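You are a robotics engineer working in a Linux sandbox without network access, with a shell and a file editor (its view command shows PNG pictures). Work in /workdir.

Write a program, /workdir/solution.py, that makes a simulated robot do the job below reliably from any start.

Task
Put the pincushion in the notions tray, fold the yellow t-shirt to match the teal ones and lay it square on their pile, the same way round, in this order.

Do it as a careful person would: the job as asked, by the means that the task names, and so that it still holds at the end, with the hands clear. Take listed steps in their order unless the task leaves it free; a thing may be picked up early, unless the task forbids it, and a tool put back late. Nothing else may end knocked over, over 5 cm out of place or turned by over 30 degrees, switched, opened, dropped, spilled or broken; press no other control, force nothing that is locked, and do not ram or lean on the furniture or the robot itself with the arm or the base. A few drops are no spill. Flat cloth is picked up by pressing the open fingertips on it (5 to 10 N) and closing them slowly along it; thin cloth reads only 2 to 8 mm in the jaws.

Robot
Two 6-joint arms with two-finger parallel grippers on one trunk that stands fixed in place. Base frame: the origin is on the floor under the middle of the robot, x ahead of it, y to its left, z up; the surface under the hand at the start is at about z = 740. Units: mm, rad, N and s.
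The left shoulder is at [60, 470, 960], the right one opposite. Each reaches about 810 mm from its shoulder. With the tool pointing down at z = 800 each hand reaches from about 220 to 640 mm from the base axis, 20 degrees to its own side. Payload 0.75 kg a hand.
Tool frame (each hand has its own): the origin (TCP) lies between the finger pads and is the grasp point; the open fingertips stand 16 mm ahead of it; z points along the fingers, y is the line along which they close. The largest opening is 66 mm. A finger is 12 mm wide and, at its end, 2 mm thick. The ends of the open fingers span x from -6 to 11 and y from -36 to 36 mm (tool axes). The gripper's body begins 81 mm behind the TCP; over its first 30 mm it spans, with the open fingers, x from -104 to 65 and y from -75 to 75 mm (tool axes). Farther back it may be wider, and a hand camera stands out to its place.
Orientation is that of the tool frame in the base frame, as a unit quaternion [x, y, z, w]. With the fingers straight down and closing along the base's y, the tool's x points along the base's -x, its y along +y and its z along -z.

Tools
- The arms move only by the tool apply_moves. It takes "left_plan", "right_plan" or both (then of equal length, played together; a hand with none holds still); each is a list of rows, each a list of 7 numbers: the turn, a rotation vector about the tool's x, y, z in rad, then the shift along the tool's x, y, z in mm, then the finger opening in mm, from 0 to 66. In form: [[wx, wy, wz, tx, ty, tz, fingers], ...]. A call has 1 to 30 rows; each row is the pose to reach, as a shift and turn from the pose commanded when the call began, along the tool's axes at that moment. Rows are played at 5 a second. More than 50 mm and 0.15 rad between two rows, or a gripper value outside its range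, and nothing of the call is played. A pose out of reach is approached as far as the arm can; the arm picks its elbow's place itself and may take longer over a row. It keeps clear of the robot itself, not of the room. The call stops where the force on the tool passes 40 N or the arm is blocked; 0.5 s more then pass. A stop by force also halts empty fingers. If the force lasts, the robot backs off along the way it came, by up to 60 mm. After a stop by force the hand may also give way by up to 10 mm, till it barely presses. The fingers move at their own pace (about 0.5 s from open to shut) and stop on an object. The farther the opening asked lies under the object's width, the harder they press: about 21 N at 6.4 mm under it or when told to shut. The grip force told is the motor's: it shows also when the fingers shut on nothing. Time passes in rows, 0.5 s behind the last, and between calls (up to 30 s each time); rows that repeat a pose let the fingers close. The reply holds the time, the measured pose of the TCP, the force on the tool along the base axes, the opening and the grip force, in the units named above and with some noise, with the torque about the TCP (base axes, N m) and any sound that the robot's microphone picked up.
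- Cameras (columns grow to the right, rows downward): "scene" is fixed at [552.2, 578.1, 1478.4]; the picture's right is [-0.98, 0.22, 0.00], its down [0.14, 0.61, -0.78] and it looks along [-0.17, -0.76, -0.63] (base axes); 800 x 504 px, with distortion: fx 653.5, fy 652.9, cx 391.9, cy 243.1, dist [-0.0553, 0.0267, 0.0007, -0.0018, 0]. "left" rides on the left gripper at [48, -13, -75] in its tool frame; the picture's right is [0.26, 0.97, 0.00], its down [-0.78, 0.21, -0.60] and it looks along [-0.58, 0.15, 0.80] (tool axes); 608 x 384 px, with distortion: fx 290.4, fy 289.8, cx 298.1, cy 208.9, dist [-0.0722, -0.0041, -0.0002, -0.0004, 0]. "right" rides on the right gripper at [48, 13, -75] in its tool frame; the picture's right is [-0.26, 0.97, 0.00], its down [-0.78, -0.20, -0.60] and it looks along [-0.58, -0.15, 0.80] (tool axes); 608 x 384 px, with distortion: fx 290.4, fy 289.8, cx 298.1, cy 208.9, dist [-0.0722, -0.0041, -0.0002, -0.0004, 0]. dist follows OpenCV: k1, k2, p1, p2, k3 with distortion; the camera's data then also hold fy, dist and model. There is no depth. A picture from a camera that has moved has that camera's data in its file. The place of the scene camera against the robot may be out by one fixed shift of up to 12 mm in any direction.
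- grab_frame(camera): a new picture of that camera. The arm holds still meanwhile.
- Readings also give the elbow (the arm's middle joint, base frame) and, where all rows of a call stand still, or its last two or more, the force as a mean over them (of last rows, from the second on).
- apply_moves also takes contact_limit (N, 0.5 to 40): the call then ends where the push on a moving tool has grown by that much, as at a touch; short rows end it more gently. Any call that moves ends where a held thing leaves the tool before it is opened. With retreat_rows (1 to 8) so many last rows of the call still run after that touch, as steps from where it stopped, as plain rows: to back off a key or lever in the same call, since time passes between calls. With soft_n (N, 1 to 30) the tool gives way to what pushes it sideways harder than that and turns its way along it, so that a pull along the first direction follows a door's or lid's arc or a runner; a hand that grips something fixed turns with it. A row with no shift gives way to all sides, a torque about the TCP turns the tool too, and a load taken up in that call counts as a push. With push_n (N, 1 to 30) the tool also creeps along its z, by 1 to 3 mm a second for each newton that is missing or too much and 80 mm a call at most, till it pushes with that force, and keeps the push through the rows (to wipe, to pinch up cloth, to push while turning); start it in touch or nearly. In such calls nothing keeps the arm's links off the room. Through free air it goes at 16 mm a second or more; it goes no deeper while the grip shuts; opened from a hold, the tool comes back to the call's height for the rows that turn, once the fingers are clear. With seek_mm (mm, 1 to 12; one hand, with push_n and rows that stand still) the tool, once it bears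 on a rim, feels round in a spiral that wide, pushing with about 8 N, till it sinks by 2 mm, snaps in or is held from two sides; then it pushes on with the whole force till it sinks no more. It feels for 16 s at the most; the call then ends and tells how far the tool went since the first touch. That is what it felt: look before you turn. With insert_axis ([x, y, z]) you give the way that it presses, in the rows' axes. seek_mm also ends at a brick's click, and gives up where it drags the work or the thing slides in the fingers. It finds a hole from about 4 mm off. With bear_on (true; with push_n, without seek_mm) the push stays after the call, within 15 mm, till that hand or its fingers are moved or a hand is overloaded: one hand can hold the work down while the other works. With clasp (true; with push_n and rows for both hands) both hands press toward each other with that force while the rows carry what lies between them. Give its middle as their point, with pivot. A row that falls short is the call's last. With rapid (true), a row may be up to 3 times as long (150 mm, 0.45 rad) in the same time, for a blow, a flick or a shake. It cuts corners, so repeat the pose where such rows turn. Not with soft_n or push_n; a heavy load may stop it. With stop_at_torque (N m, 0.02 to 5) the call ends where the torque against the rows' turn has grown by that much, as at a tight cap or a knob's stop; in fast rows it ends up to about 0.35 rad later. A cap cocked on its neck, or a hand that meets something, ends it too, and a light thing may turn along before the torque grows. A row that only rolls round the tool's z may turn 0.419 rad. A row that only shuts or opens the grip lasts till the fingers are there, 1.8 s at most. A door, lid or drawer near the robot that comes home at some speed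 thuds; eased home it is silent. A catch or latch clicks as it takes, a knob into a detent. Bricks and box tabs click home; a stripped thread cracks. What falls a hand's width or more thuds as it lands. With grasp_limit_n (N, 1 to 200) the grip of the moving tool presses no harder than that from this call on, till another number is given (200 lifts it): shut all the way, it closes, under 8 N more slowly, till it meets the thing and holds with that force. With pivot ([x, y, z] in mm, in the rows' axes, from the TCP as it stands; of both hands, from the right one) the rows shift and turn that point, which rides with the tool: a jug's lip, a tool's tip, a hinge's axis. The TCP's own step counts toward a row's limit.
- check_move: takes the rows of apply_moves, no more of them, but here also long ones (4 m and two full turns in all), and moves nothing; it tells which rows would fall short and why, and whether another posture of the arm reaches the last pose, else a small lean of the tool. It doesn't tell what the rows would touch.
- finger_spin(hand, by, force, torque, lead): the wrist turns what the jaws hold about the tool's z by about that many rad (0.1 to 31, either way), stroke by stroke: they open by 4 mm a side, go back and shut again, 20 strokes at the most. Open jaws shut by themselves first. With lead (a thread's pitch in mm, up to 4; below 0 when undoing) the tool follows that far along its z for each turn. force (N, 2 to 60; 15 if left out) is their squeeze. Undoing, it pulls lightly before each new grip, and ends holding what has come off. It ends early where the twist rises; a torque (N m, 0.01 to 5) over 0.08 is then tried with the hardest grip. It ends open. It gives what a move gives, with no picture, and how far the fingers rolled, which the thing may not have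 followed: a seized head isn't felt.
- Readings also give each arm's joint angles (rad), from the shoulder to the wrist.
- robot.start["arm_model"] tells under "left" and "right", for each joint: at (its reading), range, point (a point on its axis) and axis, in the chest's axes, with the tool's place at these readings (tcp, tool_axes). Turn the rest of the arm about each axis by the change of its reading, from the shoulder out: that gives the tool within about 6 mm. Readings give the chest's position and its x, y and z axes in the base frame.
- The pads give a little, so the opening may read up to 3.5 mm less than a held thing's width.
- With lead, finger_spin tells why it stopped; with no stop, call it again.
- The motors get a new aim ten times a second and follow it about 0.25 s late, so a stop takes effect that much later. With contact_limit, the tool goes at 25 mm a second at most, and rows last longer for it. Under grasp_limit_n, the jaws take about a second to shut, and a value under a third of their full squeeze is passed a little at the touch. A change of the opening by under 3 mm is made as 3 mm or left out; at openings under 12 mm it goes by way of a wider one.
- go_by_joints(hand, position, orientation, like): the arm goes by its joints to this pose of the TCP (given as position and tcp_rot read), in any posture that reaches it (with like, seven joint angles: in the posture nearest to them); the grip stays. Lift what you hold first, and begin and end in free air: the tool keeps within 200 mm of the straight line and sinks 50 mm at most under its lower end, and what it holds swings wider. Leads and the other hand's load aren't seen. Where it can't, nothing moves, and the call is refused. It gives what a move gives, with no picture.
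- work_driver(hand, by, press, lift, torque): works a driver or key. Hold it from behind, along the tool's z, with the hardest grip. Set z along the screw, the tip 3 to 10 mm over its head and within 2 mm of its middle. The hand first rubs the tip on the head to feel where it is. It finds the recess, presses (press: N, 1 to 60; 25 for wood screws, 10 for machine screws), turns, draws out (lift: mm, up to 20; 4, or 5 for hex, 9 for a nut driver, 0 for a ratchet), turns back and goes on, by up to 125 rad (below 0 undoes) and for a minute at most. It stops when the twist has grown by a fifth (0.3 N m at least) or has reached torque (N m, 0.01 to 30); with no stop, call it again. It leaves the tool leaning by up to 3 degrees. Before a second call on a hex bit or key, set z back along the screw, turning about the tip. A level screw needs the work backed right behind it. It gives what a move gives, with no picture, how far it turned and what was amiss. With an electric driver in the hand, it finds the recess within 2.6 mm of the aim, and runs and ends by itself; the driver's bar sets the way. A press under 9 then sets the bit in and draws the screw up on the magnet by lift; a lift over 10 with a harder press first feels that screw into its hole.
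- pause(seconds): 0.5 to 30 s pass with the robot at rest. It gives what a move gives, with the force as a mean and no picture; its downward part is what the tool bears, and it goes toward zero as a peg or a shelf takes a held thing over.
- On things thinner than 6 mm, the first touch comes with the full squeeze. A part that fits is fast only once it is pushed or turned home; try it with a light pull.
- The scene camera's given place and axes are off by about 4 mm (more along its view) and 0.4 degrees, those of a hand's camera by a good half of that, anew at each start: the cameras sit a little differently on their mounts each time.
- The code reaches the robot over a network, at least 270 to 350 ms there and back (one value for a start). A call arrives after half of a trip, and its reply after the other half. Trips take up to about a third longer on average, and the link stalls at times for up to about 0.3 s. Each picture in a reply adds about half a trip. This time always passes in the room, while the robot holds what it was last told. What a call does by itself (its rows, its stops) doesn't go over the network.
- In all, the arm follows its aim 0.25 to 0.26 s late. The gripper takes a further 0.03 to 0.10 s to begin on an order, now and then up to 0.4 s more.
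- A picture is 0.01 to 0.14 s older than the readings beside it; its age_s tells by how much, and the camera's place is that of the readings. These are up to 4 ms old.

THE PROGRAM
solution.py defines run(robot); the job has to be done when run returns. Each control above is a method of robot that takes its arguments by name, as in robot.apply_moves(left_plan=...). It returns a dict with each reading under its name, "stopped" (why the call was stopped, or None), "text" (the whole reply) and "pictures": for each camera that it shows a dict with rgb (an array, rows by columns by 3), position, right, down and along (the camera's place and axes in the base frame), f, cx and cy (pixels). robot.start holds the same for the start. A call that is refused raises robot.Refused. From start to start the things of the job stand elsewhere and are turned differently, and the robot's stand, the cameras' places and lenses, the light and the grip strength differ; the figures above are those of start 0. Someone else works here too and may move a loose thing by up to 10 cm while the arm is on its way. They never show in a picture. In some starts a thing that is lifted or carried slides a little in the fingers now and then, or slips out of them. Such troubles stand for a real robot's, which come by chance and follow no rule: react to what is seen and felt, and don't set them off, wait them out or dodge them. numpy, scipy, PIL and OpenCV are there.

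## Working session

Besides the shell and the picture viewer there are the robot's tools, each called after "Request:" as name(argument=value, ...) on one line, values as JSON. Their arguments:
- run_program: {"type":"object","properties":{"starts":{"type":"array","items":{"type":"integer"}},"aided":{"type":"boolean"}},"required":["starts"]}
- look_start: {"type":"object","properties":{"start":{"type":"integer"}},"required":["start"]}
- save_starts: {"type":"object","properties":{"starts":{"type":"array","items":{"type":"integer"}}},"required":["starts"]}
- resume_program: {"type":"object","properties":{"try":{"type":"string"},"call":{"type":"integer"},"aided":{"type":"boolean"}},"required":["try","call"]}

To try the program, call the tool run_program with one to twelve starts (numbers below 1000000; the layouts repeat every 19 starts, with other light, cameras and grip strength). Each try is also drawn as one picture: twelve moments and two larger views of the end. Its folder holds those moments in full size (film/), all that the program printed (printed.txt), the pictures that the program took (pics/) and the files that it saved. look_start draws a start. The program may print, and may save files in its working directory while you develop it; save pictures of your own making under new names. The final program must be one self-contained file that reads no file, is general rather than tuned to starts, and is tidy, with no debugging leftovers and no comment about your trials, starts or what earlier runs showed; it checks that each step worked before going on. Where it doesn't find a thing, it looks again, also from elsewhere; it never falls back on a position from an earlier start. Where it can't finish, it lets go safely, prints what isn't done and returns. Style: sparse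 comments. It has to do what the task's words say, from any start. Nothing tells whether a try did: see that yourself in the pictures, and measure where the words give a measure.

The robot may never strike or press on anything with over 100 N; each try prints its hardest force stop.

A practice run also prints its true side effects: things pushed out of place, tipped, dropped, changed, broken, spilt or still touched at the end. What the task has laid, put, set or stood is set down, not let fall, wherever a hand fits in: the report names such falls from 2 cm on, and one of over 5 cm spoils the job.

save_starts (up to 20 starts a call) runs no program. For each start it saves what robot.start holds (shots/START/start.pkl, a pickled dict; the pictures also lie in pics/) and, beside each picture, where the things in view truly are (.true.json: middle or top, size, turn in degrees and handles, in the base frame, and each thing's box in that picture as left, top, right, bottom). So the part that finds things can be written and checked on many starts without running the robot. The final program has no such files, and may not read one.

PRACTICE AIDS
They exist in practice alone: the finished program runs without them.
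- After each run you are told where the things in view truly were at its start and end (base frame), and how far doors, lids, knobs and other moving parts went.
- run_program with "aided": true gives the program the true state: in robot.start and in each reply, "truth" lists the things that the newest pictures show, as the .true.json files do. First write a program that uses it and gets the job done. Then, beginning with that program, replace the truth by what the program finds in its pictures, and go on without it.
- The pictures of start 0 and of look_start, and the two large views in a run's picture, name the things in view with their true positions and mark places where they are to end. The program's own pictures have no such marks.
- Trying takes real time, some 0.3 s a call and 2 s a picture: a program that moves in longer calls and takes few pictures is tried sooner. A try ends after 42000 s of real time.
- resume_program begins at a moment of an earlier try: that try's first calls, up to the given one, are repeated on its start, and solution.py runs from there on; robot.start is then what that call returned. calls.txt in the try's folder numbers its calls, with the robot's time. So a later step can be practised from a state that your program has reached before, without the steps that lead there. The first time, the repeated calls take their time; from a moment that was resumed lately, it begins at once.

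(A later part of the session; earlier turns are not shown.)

```bash
cd /workdir && cat src/f_job.py
```

```text
# ---------------------------------------------------------------- the job

# Fingertip place, yaw and lean toward that yaw, for pictures of the table's borders.
SURVEY = {
    "left": [((290, 190, 1065), 0, -20), ((440, 150, 985), 10, 20), ((360, 170, 1095), -70, 5),
             ((330, 60, 950), -115, -15), ((290, -10, 965), -40, 0)],
    "right": [((320, -400, 1095), 30, -15), ((460, -330, 1135), -30, 15), ((300, -410, 985), -40, -20),
              ((330, -400, 1015), 80, -25), ((310, -120, 1055), 110, -20), ((410, -60, 965), 70, 25)],
}
OVERLOOK = {"left": way((329, 178, 1137), -3, (-18, -11), OPEN), "right": way((345, -142, 1150), -19, (-19, 21), OPEN)}
ASIDE = {hand: way((260, 260 * SIGN[hand], 1100), -30 * SIGN[hand], None, OPEN) for hand in HANDS}
LAYS = 20
PRESS = 10.0
CLEAR = 135.0
FOLD, TOP_HALF, EDGE_GRIP = 82.0, 194.0, 54.0
SIDE_GRIP = -55.0
SIDE_PATH = {"right": [(40, 90), (125, 180), (140, 148), (80, 45), (35, 22), (-18, 11)],
             "left": [(40, 90), (125, 178), (168, 142), (88, 48), (35, 22), (-18, 11)]}
HEM_PATH = [(50, 80), (140, 125), (20, 122), (-70, 50), (-110, 20)]


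def other(hand):
    return HANDS[hand == "left"]


class Job:
    def __init__(self, robot):
        self.rig = Rig(robot)
        self.pile = self.tray = None

    def survey(self):
        rig = self.rig
        rig.move({hand: [ASIDE[hand]] for hand in HANDS})
        for hand in HANDS:
            rig.settle(hand)
        views = []
        for hand in HANDS:
            for tip, yaw, lean in SURVEY[hand]:
                rig.move({hand: [way(tip, yaw, lean * toward(yaw))]})
                views.append(rig.view(hand))
            rig.move({hand: [ASIDE[hand]]})
        views += self.overlook()
        fit = calibrate(views)
        if fit is None or fit[2] < 500:
            raise Failed("the table's borders were not found")
        self.set_table(*fit[:2])
        self.cushion = find_cushion(views, self.top)[0]
        self.tray = find_tray(views, self.top)[0]
        self.pile = find_pile(views, self.top)[0]
        return views

    def set_table(self, errors, sides):
        near, far, right, left = self.sides = sides
        self.rig.error, self.rig.shelf = errors, np.array([near + 270, left])
        self.top = ((GRID > [near + 3, right + 8]) & (GRID < [far - 8, left - 2])).all(axis=-1)

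    def rise(self, hand, height):
        aim = self.rig.aim[hand]
        return way((*aim[:2], max(aim[2], TABLE + height)), lean=aim[4:6])

    def overlook(self):
        self.rig.move({hand: [self.rise(hand, 70), OVERLOOK[hand]] for hand in HANDS})
        for hand in HANDS:
            self.rig.settle(hand)
        return [self.rig.view(hand) for hand in HANDS]

    def look_at(self, hand, xy, height, yaw=None):
        """A picture with the place in the clear part of the view, just ahead of the fingers."""
        yaw = heading(outward(hand, xy)) if yaw is None else yaw
        lean = -12 * toward(yaw)
        for back in np.arange(0.0, 200.0, 10.0):
            tip = at(xy - (0.3 * height + back) * toward(yaw), height)
            tip[0] = max(tip[0], 230.0)
            found = least_lean(hand, tip, yaw, lean, outward(hand, tip))
            if found is not None and norm(found - lean) < 12 + back / 5:
                break
        self.rig.move({hand: [self.rise(hand, CLEAR), way(tip, yaw, lean, OPEN)]})
        return self.rig.view(hand)

    def miss(self, hand):
        """How far the fingertips have stopped from their aim, sideways."""
        return np.clip(self.rig.tip(hand) - self.rig.aim[hand][:3], -9, 9) * [1, 1, 0]

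    # ------------------------------------------------------------ pincushion

    def cushion_lean(self, hand, xy):
        out = outward(hand, xy)
        return least_lean(hand, at(xy, 4), heading(out), np.zeros(2), out)

    def take_cushion(self, hand):
        rig = self.rig
        for _ in range(4):
            xy, lean = self.cushion, self.cushion_lean(hand, self.cushion)
            if lean is None:
                return False
            yaw = heading(outward(hand, xy))
            along = tool(yaw, lean)[:, 2]
            grip = at(xy, CUSHION_HEIGHT / 2) + 11 * along
            over = grip - 75 * along
            rig.move({hand: [self.rise(hand, CLEAR), way(at(over, CLEAR), yaw, lean, OPEN), way(over, yaw, lean)]})
            self.cushion = find_cushion([rig.view(hand)], self.top)[0]
            if self.cushion is None:
                return False
            if norm(self.cushion - xy) < 12:
                break
        grip[:2] += self.cushion - xy
        rig.move({hand: [way(grip - 40 * along, yaw, lean, step=20), way(grip, yaw, lean, step=8), way(opening=30)]})
        self.grip_height = rig.tip(hand)[2] - TABLE
        if rig.opening(hand) > 38:
            return True
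        rig.move({hand: [way(opening=OPEN), self.rise(hand, CLEAR)]})
        return False

    def set_cushion(self, hand, xy, floor):
        rig = self.rig
        out = outward(hand, xy)
        goal = at(xy, floor + self.grip_height - 1)
        lean = least_lean(hand, goal, heading(out), min(norm(rig.aim[hand][4:6]), 20) * out, out)
        goal += 11 * tool(heading(out), lean)[:, 2] * [1, 1, 0]
        if rig.move({hand: [self.rise(hand, CLEAR), way(at(goal, CLEAR), heading(out), lean), way(goal + 35 * UP, lean=lean)]}):
            return
        off = np.clip(rig.tip(hand) - rig.aim[hand][:3], -8, 8)
        rig.move({hand: [way(goal - off, lean=lean, step=7)]})
        rig.move({hand: [way(opening=64), way(goal - off + 40 * UP, lean=lean, step=20)]})

    def relay_spot(self, views):
        taken = footprint(views, is_yellow, 10)[0] | self.pile.mask() | self.tray.mask()
        free = grow(self.top, -35) & ~grow(taken & self.top, 62) & (GRID[..., 0] > 285)
        strain = np.maximum(norm(GRID - SHOULDER["right"][:2]), norm(GRID - SHOULDER["left"][:2]) - 20)
        return GRID[free][np.argmin(strain[free])]

    def put_cushion_away(self):
        rig = self.rig
        for _ in range(7):
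            views = self.overlook()
            self.cushion = find_cushion(views, self.top)[0]
            if self.cushion is None or norm(self.cushion - self.tray.centre) < 150:
                views = [self.look_at("right", self.tray.centre, 230)]
                self.tray = find_tray(views, self.top)[0] or self.tray
                self.cushion = find_cushion(views, self.top, TRAY_FLOOR)[0]
                if self.cushion is None:
                    continue
                if lookup(self.tray.mask(-22), self.cushion) > 0.5:
                    return
            lean = self.cushion_lean("right", self.cushion)
            hand = "right" if lean is not None and norm(lean) <= 32 else "left"
            rig.move({other(hand): [ASIDE[other(hand)]]})
            if hand == "left":
                spot, floor = self.relay_spot(views), 0.0
            else:
                seen = [self.look_at("right", self.tray.centre, 230)]
                self.tray = find_tray(seen, self.top)[0] or self.tray
                spot, floor = free_spot(seen, self.tray), TRAY_FLOOR
            if self.take_cushion(hand):
                self.set_cushion(hand, spot, floor)
        raise Failed("the pincushion is not in the tray")

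    # ------------------------------------------------------------ handling cloth

    def see_shirt(self):
        views, self.touched = self.overlook(), False
        yellow = footprint(views, is_yellow, 5)[0]
        parts = blobs(grow(grow(yellow & self.top & ~self.tray.mask(5), -2), 2))
        if not parts or area(parts[0]) < 8000:
            raise Failed("the yellow t-shirt was not found")
        return Shirt(parts[0], views)

    def free_right(self, x_from, x_to):
        """The right bound of the free table between two distances from the robot."""
        taken = (self.pile.mask(6) | self.tray.mask()) & (GRID[..., 0] > x_from) & (GRID[..., 0] < x_to)
        return GRID[taken][:, 1].max() if taken.any() else self.sides[2]

    def grip(self, hand, xy, yaw=None, opening=30.0):
        """A pose with both fingertips on the cloth, turned from yaw only as far as reach demands; else None."""
        away = heading(outward(hand, xy))
        yaw = away if yaw is None else yaw
        for share in np.linspace(0, 1, 9):
            facing = yaw + share * wrap(away - yaw)
            lean = least_lean(hand, at(xy), facing, np.zeros(2), toward(facing))
            if lean is not None and norm(lean) < 24 + 24 * share:
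                return way(at(xy), facing, lean, opening)
        return None

    def holding(self, hand):
        return self.rig.aim[hand][6] < 1 and 0.8 < self.rig.opening(hand) < 20

    def pinch(self, grips, clear=60.0):
        """Press the open fingertips down and shut them along the cloth. Lets go unless all hold."""
        def pose(hand, height, step, gap=1.0):
            grip = grips[hand]
            shift = np.append(0.5 * min(height, 0) * outward(hand, grip), height)
            return way(grip[:3] + shift, grip[3], grip[4:6], gap * grip[6], step)

        if any(grip is None for grip in grips.values()):
            return False
        self.touched = True
        over = {hand: [self.rise(hand, clear), pose(hand, clear, 45), pose(hand, 22, 20)] for hand in grips}
        shut = {hand: [pose(hand, -PRESS, 5)] + [pose(hand, 0.4 * k - PRESS, 5, gap)
                                                 for k, gap in enumerate((1, 0.8, 0.6, 0.4, 0, 0, 0))]
                for hand in grips}
        if not self.rig.move(over) and not self.rig.move(shut) and all(map(self.holding, grips)):
            return True
        self.release(grips)
        return False

    def release(self, hands, opening=34.0):
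        aims = self.rig.aim
        self.rig.move({hand: [way(aims[hand][:3] + lift * UP, lean=aims[hand][4:6], opening=opening, step=20)
                              for lift in (1, 2, 4, 50)] for hand in hands})

    def carry(self, ways):
        """Move pinched cloth. If that fails, what is still held is laid on the free table."""
        rig = self.rig
        if not rig.move(ways) and all(map(self.holding, ways)):
            return True
        hands = [hand for hand in ways if self.holding(hand)]
        if len(hands) < len(ways):
            self.release([hand for hand in ways if hand not in hands])
        if hands:
            spots = {hand: np.clip(rig.aim[hand][:2], [320, -90], [520, 170]) for hand in hands}
            rig.move({hand: [way((*spots[hand], max(rig.aim[hand][2], TABLE + 30))), way(at(spots[hand], 25))]
                      for hand in hands})
            self.release(hands)
        return False

    # ------------------------------------------------------------ spreading the shirt

    def middle(self):
        """The line down the table on which the shirt is spread."""
        return np.clip(self.free_right(430, 640) + 215, 30, 50)

    def string_out(self, shirt, tip):
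        """Hang the shirt from one point and lay it across the table in a line."""
        point = shirt.inset(tip, 10)
        hand = "left" if self.grip("left", point) is not None else "right"
        if not self.pinch({hand: self.grip(hand, point)}, CLEAR):
            return False
        x = max(self.sides[0] + 130, 370)
        right, left = max(self.free_right(0, x + 120) + 50, -190), min(self.sides[3] - 50, 290)
        start, end = (left, right) if hand == "left" else (right + 40, 190)
        rig = self.rig
        rig.move({other(hand): [ASIDE[other(hand)]]})
        if not self.carry({hand: [self.rise(hand, 120), way(at((x + 20, start), 530)), way(at((x, end), 28))]}):
            return False
        self.release([hand])
        return True

    def shake_out(self, shirt, ends, hem):
        """Hang the shirt taut between two points and lay it down, from the hem toward the robot, else away.

        Returns where the two points were let go, or None."""
        points = dict(zip(HANDS, sorted((shirt.inset(end, 11) for end in ends), key=lambda point: -point[1])))
        apart = norm(points["left"] - points["right"])
        grips = {hand: self.grip(hand, points[hand], -15 * SIGN[hand] if hem else None) for hand in HANDS}
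        if apart < 190 or not self.pinch(grips, 80):
            return None
        gap = HEM_WIDTH - 12 if hem else min(apart + 20, 430)
        near = max(self.sides[0] + 20, 262)
        start, end, high = (700, near, 400) if hem else (290, 590, 380)
        x, y = np.mean(list(points.values()), axis=0)[0], self.middle()

        def pose(hand, x, width, height):
            return way(at((x, y + SIGN[hand] * width / 2), height), -20 * SIGN[hand])

        lift = {hand: [self.rise(hand, 40), pose(hand, x, min(apart, gap) - 20, 200),
                       pose(hand, (x + start) / 2, gap, high + 20), pose(hand, start, gap, high)] for hand in HANDS}
        lay = {hand: [pose(hand, end + 0.06 * (start - end), gap - 3, 28), pose(hand, end, gap - 8, 13)] for hand in HANDS}
        if not self.carry(lift) or not self.carry(lay):
            return None
        held = [self.rig.tip(hand)[:2] for hand in HANDS]
        self.release(HANDS)
        return held

    def spread(self):
        """Lay the shirt flat, face up, with its collar away from the robot."""
        held, lays, hem_lays = None, 0, 0
        for _ in range(LAYS):
            shirt = self.see_shirt()
            frame, hem, tip = shirt.flat(), shirt.hem(), shirt.tip()
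            ends = hem or held and shirt.trailing_pair(held) or tuple(shirt.ends())
            if frame is not None:
                front, smooth = shirt.centred(frame), np.ptp(shirt.extent(frame)[:, 0]) > SHIRT_LENGTH - 12
                if front and smooth and abs(heading(front.axis)) < 8 and norm(front.centre - [620, self.middle()]) < 50:
                    return shirt, front
                ends = hem = shirt.outermost(frame, -1, 1)
                if (front or smooth) and bool(front) != (frame.axis[0] > 0):
                    ends, tip = None, max(hem, key=lambda point: point[1])
            if hem and ends and hem_lays >= 2:
                edge = Box(np.mean(hem, axis=0), left_of(unit(hem[1] - hem[0])))
                ahead = np.sign(edge.local(GRID[shirt.mask])[:, 0].mean())
                ends, hem = shirt.outermost(edge, 0.3 * ahead, 1), None
            far_apart = ends and norm(ends[0] - ends[1]) > (200 if hem else 280)
            held = far_apart and lays < 8 and self.shake_out(shirt, ends, bool(hem))
            lays, hem_lays = lays + 1, (hem_lays + 1) * bool(hem)
            if not self.touched:
                self.string_out(shirt, tip)
                lays = hem_lays = 0
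        raise Failed("the t-shirt could not be spread out")

    # ------------------------------------------------------------ folding

    def tuck_side(self, shirt, frame, side):
        """Lift the shirt along a fold line, so that the side hangs, and lay it down onto that side."""
        sign, yaw = SIGN[side], heading(frame.axis)
        hem = max(shirt.extent(frame)[0, 0] + 22, (283 - frame.point(0, sign * FOLD)[0]) / frame.axis[0])
        places = {side: (SIDE_GRIP, FOLD - 2), other(side): (hem, FOLD + 2)}
        if not self.pinch({hand: self.grip(hand, frame.point(u, sign * v), yaw, 28) for hand, (u, v) in places.items()}):
            return False

        def pose(hand, inward, height):
            u, v = places[hand]
            return way(at(frame.point(u + (3 if hand == side else -3), sign * (v - inward)), height), step=30)

        if self.carry({hand: [self.rise(hand, 12)] + [pose(hand, *step) for step in SIDE_PATH[side]] for hand in HANDS}):
            self.release(HANDS, 30)
        return True

    def tuck_hem(self, shirt, frame):
        """Lift the strip across its middle and lay the collar half over the hem half."""
        line = shirt.extent(frame)[1, 0] - TOP_HALF
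        leans = {hand: -24 * SIGN[hand] * left_of(frame.axis) for hand in HANDS}

        def pose(hand, ahead, height, across=56.0):
            return way(at(frame.point(line + ahead, SIGN[hand] * across), height),
                       heading(frame.axis) + 90 * SIGN[hand], leans[hand], step=30)

        grips = {hand: np.r_[pose(hand, 0, 0, 55)[:6], 40, 45] for hand in HANDS}
        if not self.pinch(grips):
            return False
        if self.carry({hand: [self.rise(hand, 12)] + [pose(hand, *step) for step in HEM_PATH] for hand in HANDS}):
            self.release(HANDS, 40)
        return True

    def fold(self, shirt, frame):
        """Sides and hem under, each step checked. Returns the packet and its frame, or None."""
        self.tuck_side(shirt, frame, "right")
        shirt = self.see_shirt()
        frame, miss = shirt.fit(NECKLINE + flank("left"), frame)
        frame = shirt.centred(frame, [1]) or frame
        self.note("side1", shirt, frame, miss, shirt.span(frame, np.arange(-320, -30, 40))[:, 0])
        self.tuck_side(shirt, frame, "left")
        shirt = self.see_shirt()
        frame, widths = shirt.squared(frame, np.arange(-320, -40, 20))
        self.note("strip", shirt, frame, widths, shirt.extent(frame).ravel())
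        self.tuck_hem(shirt, frame)
        shirt = self.see_shirt()
        frame = Box(GRID[shirt.mask].mean(axis=0), frame.axis)
        frame, widths = shirt.squared(frame, np.arange(-60, 51, 10))
        self.note("packet", shirt, frame, widths, shirt.extent(frame).ravel())
        return shirt, frame

    # ------------------------------------------------------------ onto the pile

    def pile_views(self):
        return [self.look_at("right", self.pile.centre, 300, yaw) for yaw in (0, 50)]

    def slide_onto_pile(self, shirt, frame):
        """Pinch the packet's right edge and draw it up onto the pile."""
        pile, (low, high) = self.pile, shirt.extent(frame)
        middle = (low[0] + high[0]) / 2
        right, left = np.median(shirt.span(frame, middle + np.arange(-30, 31, 10)), axis=0)
        point = frame.point(middle - 4, right + EDGE_GRIP - 30)
        if not self.pinch({"right": self.grip("right", point, heading(frame.axis), 60)}):
            return False
        stop = EDGE_GRIP - (left - right) / 2 - 4

        def pose(across, height, step=20, opening=None):
            return way(at(pile.point(-4, across), height), heading(pile.axis), None, opening, step)

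        first = point - 35 * left_of(frame.axis)
        lead_in = np.clip(pile.local(first)[1] - 60, 90, 190)
        if self.carry({"right": [self.rise("right", 15), way(at(first, 60), step=15), pose(lead_in, 80), pose(stop, 84),
                                 pose(stop, 61, 6)]}):
            self.rig.move({"right": [pose(stop - gap / 2, 61 + k, opening=gap)
                                     for k, gap in enumerate((14, 26, 38, 52, 66, 66))] + [pose(stop - 33, 120)]})
        return True
```

```bash
cd /workdir && cat dev/hooks.py dev/y2.py dev/build.sh dev/fake.py dev/rows.py dev/res.py
```

```text
import time, pickle, os, traceback
np.set_printoptions(suppress=True, linewidth=220, precision=1)
T0 = time.time(); DEV = dict(n=0, truth={}, calls=0)
def log(*a):
    with open("log.txt", "a") as f: print(*a, file=f)
def show(m): return np.ascontiguousarray(np.swapaxes(m, 0, 1)[::-1, ::-1])
class Spy:
    def __init__(s, robot): s.r = robot; s.start = robot.start; s.Refused = robot.Refused; s.note(robot.start)
    def note(s, r):
        for t in r.get("truth", []) or []:
            n = t["name"]
            if "teal" in n: n = "teal_top" if t["centre"][2] > 760 else "teal_low"
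            if n == "notions tray" and "top" not in t: continue
            DEV["truth"][n] = t
        if "t" in r: DEV["t"] = r["t"]
        return r
    def __getattr__(s, k):
        def f(**kw):
            DEV["calls"] += 1
            return s.note(getattr(s.r, k)(**kw))
        return f
BALLS = np.array([(0, 48, -110, 32), (0, -48, -110, 32), (0, 0, -110, 36), (50, 0, -95, 24), (-98, 0, -140, 34), (-55, 0, -145, 22), (0, 0, -160, 40), (0, 0, -216, 48), (0, 0, -50, 25)], float)
def balls(h, a):
    R = tool(a[3], a[4:6]); _, pts = joint_lines(h, a[:3] - FINGERTIP * R[:, 2], R)
    return np.vstack([a[:3] + BALLS[:, :3] @ R.T, np.linspace(pts[3], pts[2], 6)]), np.r_[BALLS[:, 3], [48] * 6]
def hand_gap(aims):
    (p, r), (q, s) = (balls(h, aims[h]) for h in HANDS); return (norm(p[:, None] - q) - r[:, None] - s).min()
_move = Rig.move
def move(self, ways, **o):
    rows = self.plan(ways); g = min(hand_gap({**self.aim, **row}) for row in rows)
    if g < 25: log("  GAP", round(g))
    r = _move(self, ways, **o)
    odd = [l for l in self.last["text"].split("\n") if l and not l.startswith(("t:", "left_", "right_", "chest", "left joints allow", "right joints allow", "stop"))]
    if odd: log("  TEXT", odd)
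    log(f"  c{DEV['calls']} t={self.last['t']:.1f} w={time.time()-T0:.0f}", *[f"| {h[0]} {self.aim[h].round().astype(int).tolist()} err {self.tip(h)-self.aim[h][:3]} F {np.array(self.last[h+'_ft_force']).round().astype(int)} op {self.opening(h)}" for h in ways], r or "")
    return r
Rig.move = move
_view = Rig.view
def view(self, hand):
    v = _view(self, hand); DEV["n"] += 1; v.n = DEV["n"]
    pickle.dump(dict(hand=hand, place=v.place, axes=v.axes, K=v.K, dist=v.dist, R=v.R, lines=v.lines, read_place=v.read_place, read_axes=v.read_axes,
                     jpg=cv2.imencode(".png", np.clip(v.rgb * 180, 0, 255).astype(np.uint8))[1], truth=dict(DEV["truth"]), call=DEV["calls"]), open(f"v{v.n:03d}_{hand}.pkl", "wb"))
    return v
Rig.view = view
def mosaic(views, height=5):
    acc = np.zeros(GRID.shape[:2] + (3,), np.float32); W = np.zeros(GRID.shape[:2], np.float32)
    for v in views:
        rgb, seen = top_down(v, height); w = seen * (1.0 / (60 + norm(GRID - v.place[:2]))) ** 6 * 1e14 * np.minimum(depth_in(seen), 20) * np.where(rgb.max(2) < .28, 1e-3, 1)
        acc += rgb * w[..., None]; W += w
    return np.clip(acc / np.maximum(W, 1e-20)[..., None] * 225, 0, 255).astype(np.uint8)[:, :, ::-1].copy()
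def shot(job, name, marks=(), views=None, height=5, box=(170, 770, -290, 370), lines=()):
    im = mosaic(views, height); px = lambda p: tuple(int(round(c)) for c in (np.asarray(p[:2]) - ORIGIN) / CELL)
    Y = DEV["truth"].get("yellow t-shirt")
    if Y:
        for c, col in zip(Y["own_corners"] + [Y["neck"]], [(255, 0, 0), (255, 200, 0), (0, 0, 255), (255, 0, 255), (0, 160, 0)]): cv2.circle(im, px(c), 2, col, -1)
    for m in marks: cv2.drawMarker(im, px(m), (0, 0, 0), cv2.MARKER_TILTED_CROSS, 6)
    for l in lines: cv2.polylines(im, [np.array([px(p) for p in l])], True, (200, 0, 0), 1)
    a, b = px(box[::2]), px(box[1::2]); im = show(im[max(a[1], 0):b[1], max(a[0], 0):b[0]])
    DEV["s"] = DEV.get("s", 0) + 1; cv2.imwrite(f"m{DEV['s']:02d}_{name}.png", im)
    pickle.dump(dict(error=job.rig.error, sides=job.sides, pile=job.pile and vars(job.pile), tray=job.tray and vars(job.tray)), open("state.pkl", "wb"))
    log(f"SHOT {DEV['s']} {name} c{DEV['calls']} v{DEV['n']}", {k: Y[k] for k in ("own_corners", "neck", "lies_open", "top_z", "corners")} if Y else "")
def scene(job, name):
    r = job.rig.robot.grab_frame(camera="scene"); DEV["s"] = DEV.get("s", 0) + 1
    cv2.imwrite(f"s{DEV['s']:02d}_{name}.png", r["pictures"]["scene"]["rgb"][:, :, ::-1])
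    Y = DEV["truth"].get("yellow t-shirt")
    log(f"SCENE {DEV['s']} {name} c{DEV['calls']}", {k: Y[k] for k in ("own_corners", "neck", "top_z")} if Y else "", DEV["truth"].get("teal_top", {}).get("centre"))
def hand_pic(job, hand, name):
    v = job.rig.view(hand); DEV["s"] = DEV.get("s", 0) + 1
    cv2.imwrite(f"s{DEV['s']:02d}_{name}.png", np.clip(v.rgb * 220, 0, 255).astype(np.uint8)[:, :, ::-1])
def restore(job):
    import base64; S = pickle.loads(base64.b64decode(STATE)); job.set_table(S["error"], S["sides"])
    job.pile, job.tray = Box(**S["pile"]), Box(**S["tray"])
    for h in HANDS: job.rig.adopt(h, job.rig.opening(h))
def layout(robot):
    return int(np.argmin(norm(np.array(STARTS) - robot.start["left_position"])))
STARTS = [[288.4,18.2,1037.7],[347.8,56.5,970.0],[342.8,85.1,1005.0],[285.6,46.8,1056.9],[351.0,38.0,1004.6],[347.5,64.6,1024.0],[340.4,94.2,1029.4],[351.7,21.0,969.2],[336.0,109.4,1001.5],[286.6,39.9,1045.4],[341.7,88.3,970.6],[327.7,132.1,1031.3],[321.6,147.2,1045.0],[331.7,122.3,1008.4],[344.3,75.4,970.4],[333.5,116.2,1030.3],[324.5,141.7,1061.6],[338.0,103.2,971.2],[275.7,86.8,1047.9]]
def own(): return np.array(DEV["truth"]["yellow t-shirt"]["own_corners"])[:, :2]
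def which(p):
    if "yellow t-shirt" not in DEV["truth"]: return "?"
    d = norm(own() - p[:2]); return f"{['hem0','hem1','A','B'][d.argmin()]}@{d.min():.0f}"
def traced(name):
    f = getattr(Job, name)
    def g(job, *a, **k):
        log(f"> {name} c{DEV['calls']}"); r = f(job, *a, **k); log(f"< {name}", r if isinstance(r, (bool, type(None))) else ""); return r
    setattr(Job, name, g)
for _n in ("survey", "take_cushion", "set_cushion", "string_out", "shake_out", "spread", "tuck_side", "tuck_hem", "slide_onto_pile"): traced(_n)
_pinch = Job.pinch
def pinch(job, grips, *a, **k):
    log("PINCH", {h: None if g is None else (g[:2].round().tolist(), which(g)) for h, g in grips.items()}); r = _pinch(job, grips, *a, **k); log("  held", r); return r
Job.pinch = pinch
_see = Job.see_shirt
def see_shirt(job, *a, **k):
    s = _see(job, *a, **k); H = s.hem(); F = s.flat()
    shot(job, "see", marks=list(s.corners()), views=s.views, lines=[H] if H else [])
    log("  area", area(s.mask), "hem", H and (which(H[0]), which(H[1])), "flat", F and (F.centre, round(heading(F.axis), 1), np.ptp(s.extent(F)[:, 0]).round(), s.neck_band(F) is not None))
    return s
Job.see_shirt = see_shirt
def end_shot(job, views):
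    c = job.pile.centre
    shot(job, "end", views=views, height=50, box=(c[0] - 170, c[0] + 170, c[1] - 170, c[1] + 170), lines=[[job.pile.point(a * 99.5, b * 90) for a, b in ((1, 1), (1, -1), (-1, -1), (-1, 1))]])
    log("TEAL", DEV["truth"].get("teal_top"))
def run(robot):
    job = Job(Spy(robot))
    try: experiment(job, layout(robot))
    except Exception:
        log(traceback.format_exc()); print(traceback.format_exc()[-300:])
    print("wall", round(time.time() - T0), "t", DEV.get("t"))
def note(job, name, shirt, frame, *a): log("NOTE", name, frame.centre, round(heading(frame.axis), 1), *a)
Job.note = note
def watch(job, name):
    hand_pic(job, "left", name + "_l"); scene(job, name)
def observer(job): job.rig.move({"left": [job.rise("left", 150), way((400, 215, 950), -90, (0, -6), OPEN)]})
def final_views(job):
    P = job.pile; V = job.pile_views()
    V += [job.look_at("right", P.point(a, b), 330, yaw) for a, b, yaw in ((70, 40, 20), (-20, -70, 80), (20, 110, -20))]
    return V
def edge_of(shirt, frame):
    low, high = shirt.extent(frame); middle = (low[0] + high[0]) / 2
    right, left = np.median(shirt.span(frame, middle + np.arange(-30, 31, 10)), axis=0); return middle, right, left
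def by_pinch(job, shirt, frame, H):
    rig, pile = job.rig, job.pile; middle, right, left = edge_of(shirt, frame)
    point = frame.point(middle - 4, right + EDGE_GRIP - 30)
    job.pinch({"right": job.grip("right", point, heading(frame.axis), 60)})
    stop = EDGE_GRIP - (left - right) / 2 - 15
    pose = lambda across, height, step=20, opening=None: way(at(pile.point(0, across), height), heading(pile.axis), None, opening, step)
    first = point - 25 * left_of(frame.axis)
    rig.move({"right": [job.rise("right", 15), way(at(first, 70), step=15), way(at(first, H), step=15)]}); watch(job, "up")
    rig.move({"right": [pose(100, H)]}); watch(job, "edge")
    if H > 160: rig.move({"right": [pose(85, 152), pose(25, 115)]})
    else: rig.move({"right": [pose(20, H)]})
    watch(job, "on")
    rig.move({"right": [pose(stop + 5, 80), pose(stop, 61, 8)]}); watch(job, "down")
    rig.move({"right": [pose(stop - gap / 2, 61 + k, opening=gap) for k, gap in enumerate((14, 26, 38, 52, 66, 66))] + [pose(stop - 33, 120)]})
def by_scoop(job, shirt, frame, H, level):
    rig, pile = job.rig, job.pile; middle, right, left = edge_of(shirt, frame); side = left_of(frame.axis); D = 48
    def low(inside, height, gap, step):
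        return way(at(frame.point(middle - 4, right + inside + 0.354 * gap), height + 0.354 * gap), heading(frame.axis), 45 * side, gap, step)
    rig.move({"right": [job.rise("right", 120), low(-22, 70, 66, 45), low(-22, 14, 66, 20)]})
    rig.move({"right": [low(-20, -4, 66, 6), low(22, -4, 66, 7)]}); watch(job, "under")
    rig.move({"right": [low(22 + (D - 22) * k / 6, -3, g, 20) for k, g in zip((1, 2, 3, 4, 5, 6, 6, 6), (55, 44, 33, 22, 11, 0, 0, 0))]}); watch(job, "shut")
    stop = D - (left - right) / 2 - 5; pv = left_of(pile.axis)
    pose = lambda across, height, lean, step=20, opening=None: way(at(pile.point(0, across), height), heading(pile.axis), lean * pv, opening, step)
    point = frame.point(middle - 4, right + D - 15)
    rig.move({"right": [job.rise("right", 20), way(at(point, H), lean=level * side, step=15)]}); watch(job, "up")
    rig.move({"right": [pose(100, H, level)]}); watch(job, "edge")
    rig.move({"right": [pose(25, H - 10, level)]}); watch(job, "on")
    rig.move({"right": [pose(stop + 3, 75, 55), pose(stop, 52, 55, 8)]}); watch(job, "down")
    rig.move({"right": [pose(stop + 0.29 * g, 52 + 0.41 * g, 55, opening=g) for g in (14, 24, 34, 44)] + [pose(stop - 65, 52 + 18, 55, 12), pose(stop - 80, 130, 55)]})
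def pat(job, shirt, frame):
    for u, v in ((-75, 50), (-75, -50), (-75, 0), (0, 55), (0, -55), (55, 40), (55, -40)):
        g = job.grip("right", frame.point(u, v), 0, 20); P = lambda h, st: way(at(g, h), g[3], g[4:6], 20, st)
        job.rig.move({"right": [job.rise("right", 65), P(65, 45), P(-4, 20), way(), way(), P(65, 30)]})
    shirt = job.see_shirt(); return shirt
VAR = {0: ("p", 105), 1: ("s", 100, 65), 2: ("s", 135, 75), 4: ("p", 135), 6: ("p", 175), 8: ("s", 135, 60), 9: ("p", 175), 11: ("p", 105), 12: ("s", 100, 65), 13: ("p", 135), 14: ("s", 165, 70), 17: ("s", 115, 80)}
def experiment(job, L):
    T = DEV["truth"]; var = VAR.get(L, ("p", 135)); log("VAR", var)
    job.survey()
    job.put_cushion_away()
    log("cushion", job.cushion, T["pincushion"]["centre"], "tray", vars(job.tray), T["notions tray"].get("top"))
    shirt, frame = job.fold(*job.spread())
    if L in (6, 13): shirt = pat(job, shirt, frame)
    observer(job)
    job.pile = find_pile(job.pile_views(), job.top)[0]; job.pile.centre = job.pile.point(3, 2); log("pile", vars(job.pile), T["teal_top"])
    (by_pinch if var[0] == "p" else by_scoop)(job, shirt, frame, *var[1:])
    V = final_views(job); end_shot(job, V[:2]); watch(job, "end")
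LAYS = 10
#!/bin/sh
cd /workdir; cat src/[a-y]_*.py dev/hooks.py "$@" > solution.py; python3 -c "import ast;ast.parse(open('solution.py').read())"; wc -l solution.py
"""kinematic stand-in: checks row limits, draws flat things"""
import sys,os,pickle,numpy as np,cv2
from scipy.spatial.transform import Rotation as Rot
sys.path.insert(0,'/workdir/dev'); os.chdir('/workdir'); import layouts, calib1
class Fake:
    class Refused(Exception): pass
    def __init__(s,n,shape):
        s.start=pickle.load(open(f'/workdir/shots/{n}/start.pkl','rb')); s.T=layouts.things(n); s.T.update({k:v for k,v in layouts.things(n+19).items() if k not in s.T})
        s.p={};s.R={};s.g={};s.m={}; s.t=0; s.shape=shape; s.hold=None; s.rays={}
        for h in('left','right'):
            s.p[h]=np.array(s.start[h+'_position']);s.R[h]=Rot.from_quat(s.start[h+'_tcp_rot']).as_matrix();s.g[h]=66; c=s.start['pictures'][h]
            s.m[h]=s.R[h].T@(c['position']-s.p[h]),s.R[h].T@np.array([c['right'],c['down'],c['along']]).T
            uv=np.stack(np.meshgrid(np.arange(608),np.arange(384)),-1).reshape(-1,2); s.rays[h]=calib1.rays(dict(c,right=np.eye(3)[0],down=np.eye(3)[1],along=np.eye(3)[2]),uv).reshape(384,608,3)
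        tr=s.T['notions tray']['top']; s.near=tr[0]-375; s.left=np.clip(tr[1]+670,255,385); s.pin=np.array(s.T['pincushion']['centre'][:2]); s.start['truth']=s.truth()
    def truth(s):
        s.T["yellow t-shirt"].update(neck=[0,0,0],lies_open=1,top_z=0,corners=0); s.T['yellow t-shirt']['own_corners']=[[*s.poly()[i],741] for i in s.shape[1]]
        return list(s.T.values())
    def poly(s): return np.array(s.shape[0],float)+[s.near,0]
    def reply(s):
        r={'stopped':None,'text':'','t':s.t}
        for h in s.p: r.update({h+'_position':s.p[h].tolist(),h+'_tcp_rot':Rot.from_matrix(s.R[h]).as_quat().tolist(),h+'_opening':max(s.g[h],50 if s.hold==h else 3),h+'_ft_force':[0,0,0],h+'_joint angles':[0]*7})
        return r
    def go_by_joints(s,hand,position,orientation,like): s.p[hand]=np.array(position);s.R[hand]=Rot.from_quat(orientation).as_matrix(); s.t+=3; return s.reply()
    def pause(s,seconds): s.t+=seconds; return s.reply()
    def apply_moves(s,**k):
        ns={len(v) for n,v in k.items() if n.endswith('_plan')}; assert len(ns)==1 and 1<=min(ns)<=30; s.t+=.85+.2*min(ns); f=3 if k.get('rapid') else 1
        for h in s.p:
            if h+'_plan' not in k: continue
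            P=np.array(k[h+'_plan']); assert np.isfinite(P).all(); Q=np.vstack([np.zeros(7),P]); assert np.linalg.norm(np.diff(Q[:,3:6],axis=0),axis=1).max()<=50*f
            r=Rot.from_rotvec(Q[:,:3]); assert (r[:-1].inv()*r[1:]).magnitude().max()<=.15*f; assert P[:,6].min()>=0 and P[:,6].max()<=66
            s.p[h]=s.p[h]+s.R[h]@P[-1,3:6]; s.R[h]=s.R[h]@r[-1].as_matrix(); s.g[h]=P[-1,6]
            if s.g[h]<50 and s.p[h][2]<775 and np.linalg.norm(s.p[h][:2]-s.pin)<12: s.hold=h
            if s.hold==h: s.pin=s.p[h][:2].copy(); s.hold=h if s.g[h]<55 else None
        return s.reply()
    def grab_frame(s,camera):
        s.t+=.4; c=dict(s.start['pictures'][camera])
        if camera!='scene':
            h=camera; o=s.p[h]+s.R[h]@s.m[h][0]; A=s.R[h]@s.m[h][1]; c.update(position=o,right=A[:,0],down=A[:,1],along=A[:,2]); d=s.rays[h]@A.T
            im=np.zeros((384,608,3),np.float32)+[120,90,80]
            def draw(poly,z,col):
                m=np.zeros((1500,1100),np.uint8); cv2.fillPoly(m,[np.int32((np.array(poly)+[0,900])*16)],255,shift=4); P=(o[:2]+d[...,:2]*(o[2]-z)/np.maximum(-d[...,2:],1e-3)+[0,900]).astype(np.float32)
                a=cv2.remap(m,P[...,0],P[...,1],1)[...,None]/255.; im[:]=im*(1-a)+a*col
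            circ=lambda c,r:np.array(c[:2])+r*np.array([[np.cos(a),np.sin(a)] for a in np.arange(0,6.28,.2)])
            draw([[s.near,s.left],[s.near+663,s.left],[s.near+663,s.left-1000],[s.near,s.left-1000]],740,[220,220,220]); draw(s.poly(),743,[200,165,70]); a_=np.arange(-46,47,4.); U=np.c_[s.poly()[8][0]-60+a_**2/48,s.poly()[8][1]+a_]; draw(np.r_[U-[2,0],U[::-1]+[2,0]],743,[150,120,50])
            t=s.T['notions tray']; draw(layouts.box(t['top'],[170,110],t['yaw']),758,[190,160,112]); a=np.radians(t['yaw']); draw(circ(np.array(t['top'][:2])+48*np.array([np.cos(a),np.sin(a)]),24),758,[220,220,220])
            t=s.T['teal_top']; draw(layouts.box(t['centre'],t['size'],t['yaw']),776,[80,125,128]); a=np.radians(t['yaw']+90); draw(circ(np.array(t['centre'][:2])+60*np.array([np.cos(a),np.sin(a)]),15),776,[60,95,98])
            draw(circ(s.pin,26),758,[110,45,42]); im[cv2.imread(f'/workdir/tmp/mask_{h}.png',0)<90]=20; c['rgb']=cv2.GaussianBlur(im,(0,0),.8).astype(np.uint8)
        return {'pictures':{camera:c},'truth':s.truth(),'stopped':None,'text':''}
T=np.array([[0,142],[230,142],[235,190],[310,215],[353,105],[367,85],[380,65],[392,45],[385,0],[392,-45],[380,-65],[367,-85],[353,-105],[310,-215],[235,-190],[230,-142],[0,-142]])
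SH={'N':(T+[30,30],[16,0,13,3]),'F':(T*[-1,1]+[410,30],[0,10,3,7])}
if __name__=='__main__':
    for n in map(int,sys.argv[2:]):
        os.chdir('/workdir'); r=Fake(n,SH[sys.argv[1]]); os.system(f'rm -rf tmp/fake; mkdir -p tmp/fake'); g={}; exec(compile(open('solution.py').read(),'/workdir/solution.py','exec'),g); os.chdir('tmp/fake'); print('start',n); g['run'](r)
import sys,glob,cv2,numpy as np
# rows.py run starts [size] [first:last]
run=sys.argv[1]; S=int(sys.argv[3]) if len(sys.argv)>3 else 190; sl=slice(*[int(a) if a else None for a in sys.argv[4].split(':')]) if len(sys.argv)>4 else slice(None); rows=[]
for n in sys.argv[2].split(','):
    ims=[]
    for f in sorted(glob.glob(f'runs/{run}_start{n}/m[0-9]*.png'))[sl]:
        im=cv2.imread(f)
        if im.shape[1]==330: im=im[10:,25:315]
        im=cv2.resize(im,(S,S),interpolation=cv2.INTER_AREA if S<im.shape[0] else cv2.INTER_CUBIC); cv2.putText(im,n+':'+f.split('/')[-1][1:3],(3,12),0,0.45,(0,140,0),1); ims.append(im)
    if ims: rows.append(np.hstack(ims))
W=max(r.shape[1] for r in rows); cv2.imwrite('tmp/a.png',np.vstack([cv2.copyMakeBorder(r,0,0,0,W-r.shape[1],0) for r in rows]))
import sys,glob,cv2,numpy as np
# res.py run_dir [cols] [crop x0,y0,x1,y1 for scene pics] [height]
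run=sys.argv[1]; cols=int(sys.argv[2]) if len(sys.argv)>2 else 4; crop=list(map(int,sys.argv[3].split(','))) if len(sys.argv)>3 and sys.argv[3]!='-' else None; H=int(sys.argv[4]) if len(sys.argv)>4 else 400
ims=[]
for f in sorted(glob.glob(f'runs/{run}/[ms][0-9]*.png'),key=lambda f:f.split('/')[-1][1:]):
    im=cv2.imread(f)
    if im.shape[1]==800 and crop: im=im[crop[1]:crop[3],crop[0]:crop[2]]
    if f.split('/')[-1][0]=='m' and im.shape[1]==330: im=im[20:,40:310]
    s=H/im.shape[0]; im=cv2.resize(im,None,fx=s,fy=s,interpolation=cv2.INTER_CUBIC if s>1 else cv2.INTER_AREA)[:H]; cv2.putText(im,f.split('/')[-1][1:-4],(3,14),0,0.5,(0,160,0),1); ims.append(im)
rows=[np.hstack(ims[i:i+cols]) for i in range(0,len(ims),cols)]; W=max(r.shape[1] for r in rows)
cv2.imwrite('tmp/a.png',np.vstack([cv2.copyMakeBorder(r,0,0,0,W-r.shape[1],0) for r in rows]))
```

```bash
cd /workdir && dev/build.sh dev/y2.py && timeout 500 python3 dev/fake.py N 2; grep -v "^  c" tmp/fake/log.txt | cut -c1-200 | head -50; grep "^  c" tmp/fake/log.txt | sed -n 15,32p | cut -c1-170
```

```text
1293 solution.py
start 2
  ~~~~~~~~~~^^^^^^^^^^^^^^^^^^^^
  File "/workdir/solution.py", line 1285, in experiment
    job.put_cushion_away()
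    ~~~~~~~~~~~~~~~~~~~~^^
  File "/workdir/solution.py", line 905, in put_cushion_away
    raise Failed("the pincushion is not in the tray")
Failed: the pincushion is not in the tray

wall 10 t 175.05000000000018
VAR ('s', 135, 75)
> survey c0
< survey 
> take_cushion c36
< take_cushion False
> take_cushion c46
< take_cushion False
> take_cushion c56
< take_cushion False
> take_cushion c66
< take_cushion False
> take_cushion c76
< take_cushion False
> take_cushion c86
< take_cushion False
> take_cushion c96
< take_cushion False
Traceback (most recent call last):
  File "/workdir/solution.py", line 1231, in run
    try: experiment(job, layout(robot))
         ~~~~~~~~~~^^^^^^^^^^^^^^^^^^^^
  File "/workdir/solution.py", line 1285, in experiment
    job.put_cushion_away()
    ~~~~~~~~~~~~~~~~~~~~^^
  File "/workdir/solution.py", line 905, in put_cushion_away
    raise Failed("the pincushion is not in the tray")
Failed: the pincushion is not in the tray

  c28 t=48.9 w=2 | l [329, 178, 1137, -3, -18, -11, 66] err [0.5 0.5 7.6] F [0 0 0] op 66.0 | r [345, -142, 1150, -19, -19, 21, 66] err [ 0.1 -0.8  8.3] F [0 0 0] op 66.0
  c31 t=51.0 w=5 | l [329, 178, 1137, -3, -18, -11, 66] err [0.5 0.5 7.6] F [0 0 0] op 66.0 | r [345, -142, 1150, -19, -19, 21, 66] err [ 0.1 -0.8  8.3] F [0 0 0] op 66.0
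  c34 t=53.6 w=5 | l [260, 260, 1100, -30, 0, 0, 66] err [-1.8  1.   5.2] F [0 0 0] op 66.0 
  c35 t=56.1 w=5 | r [474, -302, 970, 22, -11, -5, 66] err [ 1.2 -2.3  3. ] F [0 0 0] op 66.0 
  c37 t=60.1 w=5 | r [282, 137, 816, 70, 8, 21, 66] err [-1.4  3.   6.7] F [0 0 0] op 66.0 
  c39 t=63.2 w=5 | r [292, 164, 746, 70, 8, 23, 30] err [ 1.2  8.8 15.2] F [0 0 0] op 30.0 
  c40 t=65.2 w=5 | r [292, 164, 875, 70, 9, 25, 66] err [ 0.6  6.9 37.3] F [0 0 0] op 66.0 
  c41 t=69.3 w=5 | l [329, 178, 1137, -3, -18, -11, 66] err [0.5 0.5 7.6] F [0 0 0] op 66.0 | r [345, -142, 1150, -19, -19, 21, 66] err [ 0.1 -0.8  8.3] F [0 0 0] op 66.0
  c44 t=71.9 w=6 | l [260, 260, 1100, -30, 0, 0, 66] err [-1.8  1.   5.2] F [0 0 0] op 66.0 
  c45 t=74.4 w=6 | r [474, -302, 970, 22, -11, -5, 66] err [ 1.2 -2.3  3. ] F [0 0 0] op 66.0 
  c47 t=78.5 w=6 | r [282, 137, 816, 70, 8, 21, 66] err [-1.4  3.   6.7] F [0 0 0] op 66.0 
  c49 t=81.5 w=6 | r [292, 164, 746, 70, 8, 23, 30] err [ 1.2  8.8 15.2] F [0 0 0] op 30.0 
  c50 t=83.6 w=6 | r [292, 164, 875, 70, 9, 25, 66] err [ 0.6  6.9 37.3] F [0 0 0] op 66.0 
  c51 t=87.6 w=6 | l [329, 178, 1137, -3, -18, -11, 66] err [0.5 0.5 7.6] F [0 0 0] op 66.0 | r [345, -142, 1150, -19, -19, 21, 66] err [ 0.1 -0.8  8.3] F [0 0 0] op 66.0
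  c54 t=90.3 w=7 | l [260, 260, 1100, -30, 0, 0, 66] err [-1.8  1.   5.2] F [0 0 0] op 66.0 
  c55 t=92.7 w=7 | r [474, -302, 970, 22, -11, -5, 66] err [ 1.2 -2.3  3. ] F [0 0 0] op 66.0 
  c57 t=96.8 w=7 | r [282, 137, 816, 70, 8, 21, 66] err [-1.4  3.   6.7] F [0 0 0] op 66.0 
  c59 t=99.8 w=7 | r [292, 164, 746, 70, 8, 23, 30] err [ 1.2  8.8 15.2] F [0 0 0] op 30.0 
```

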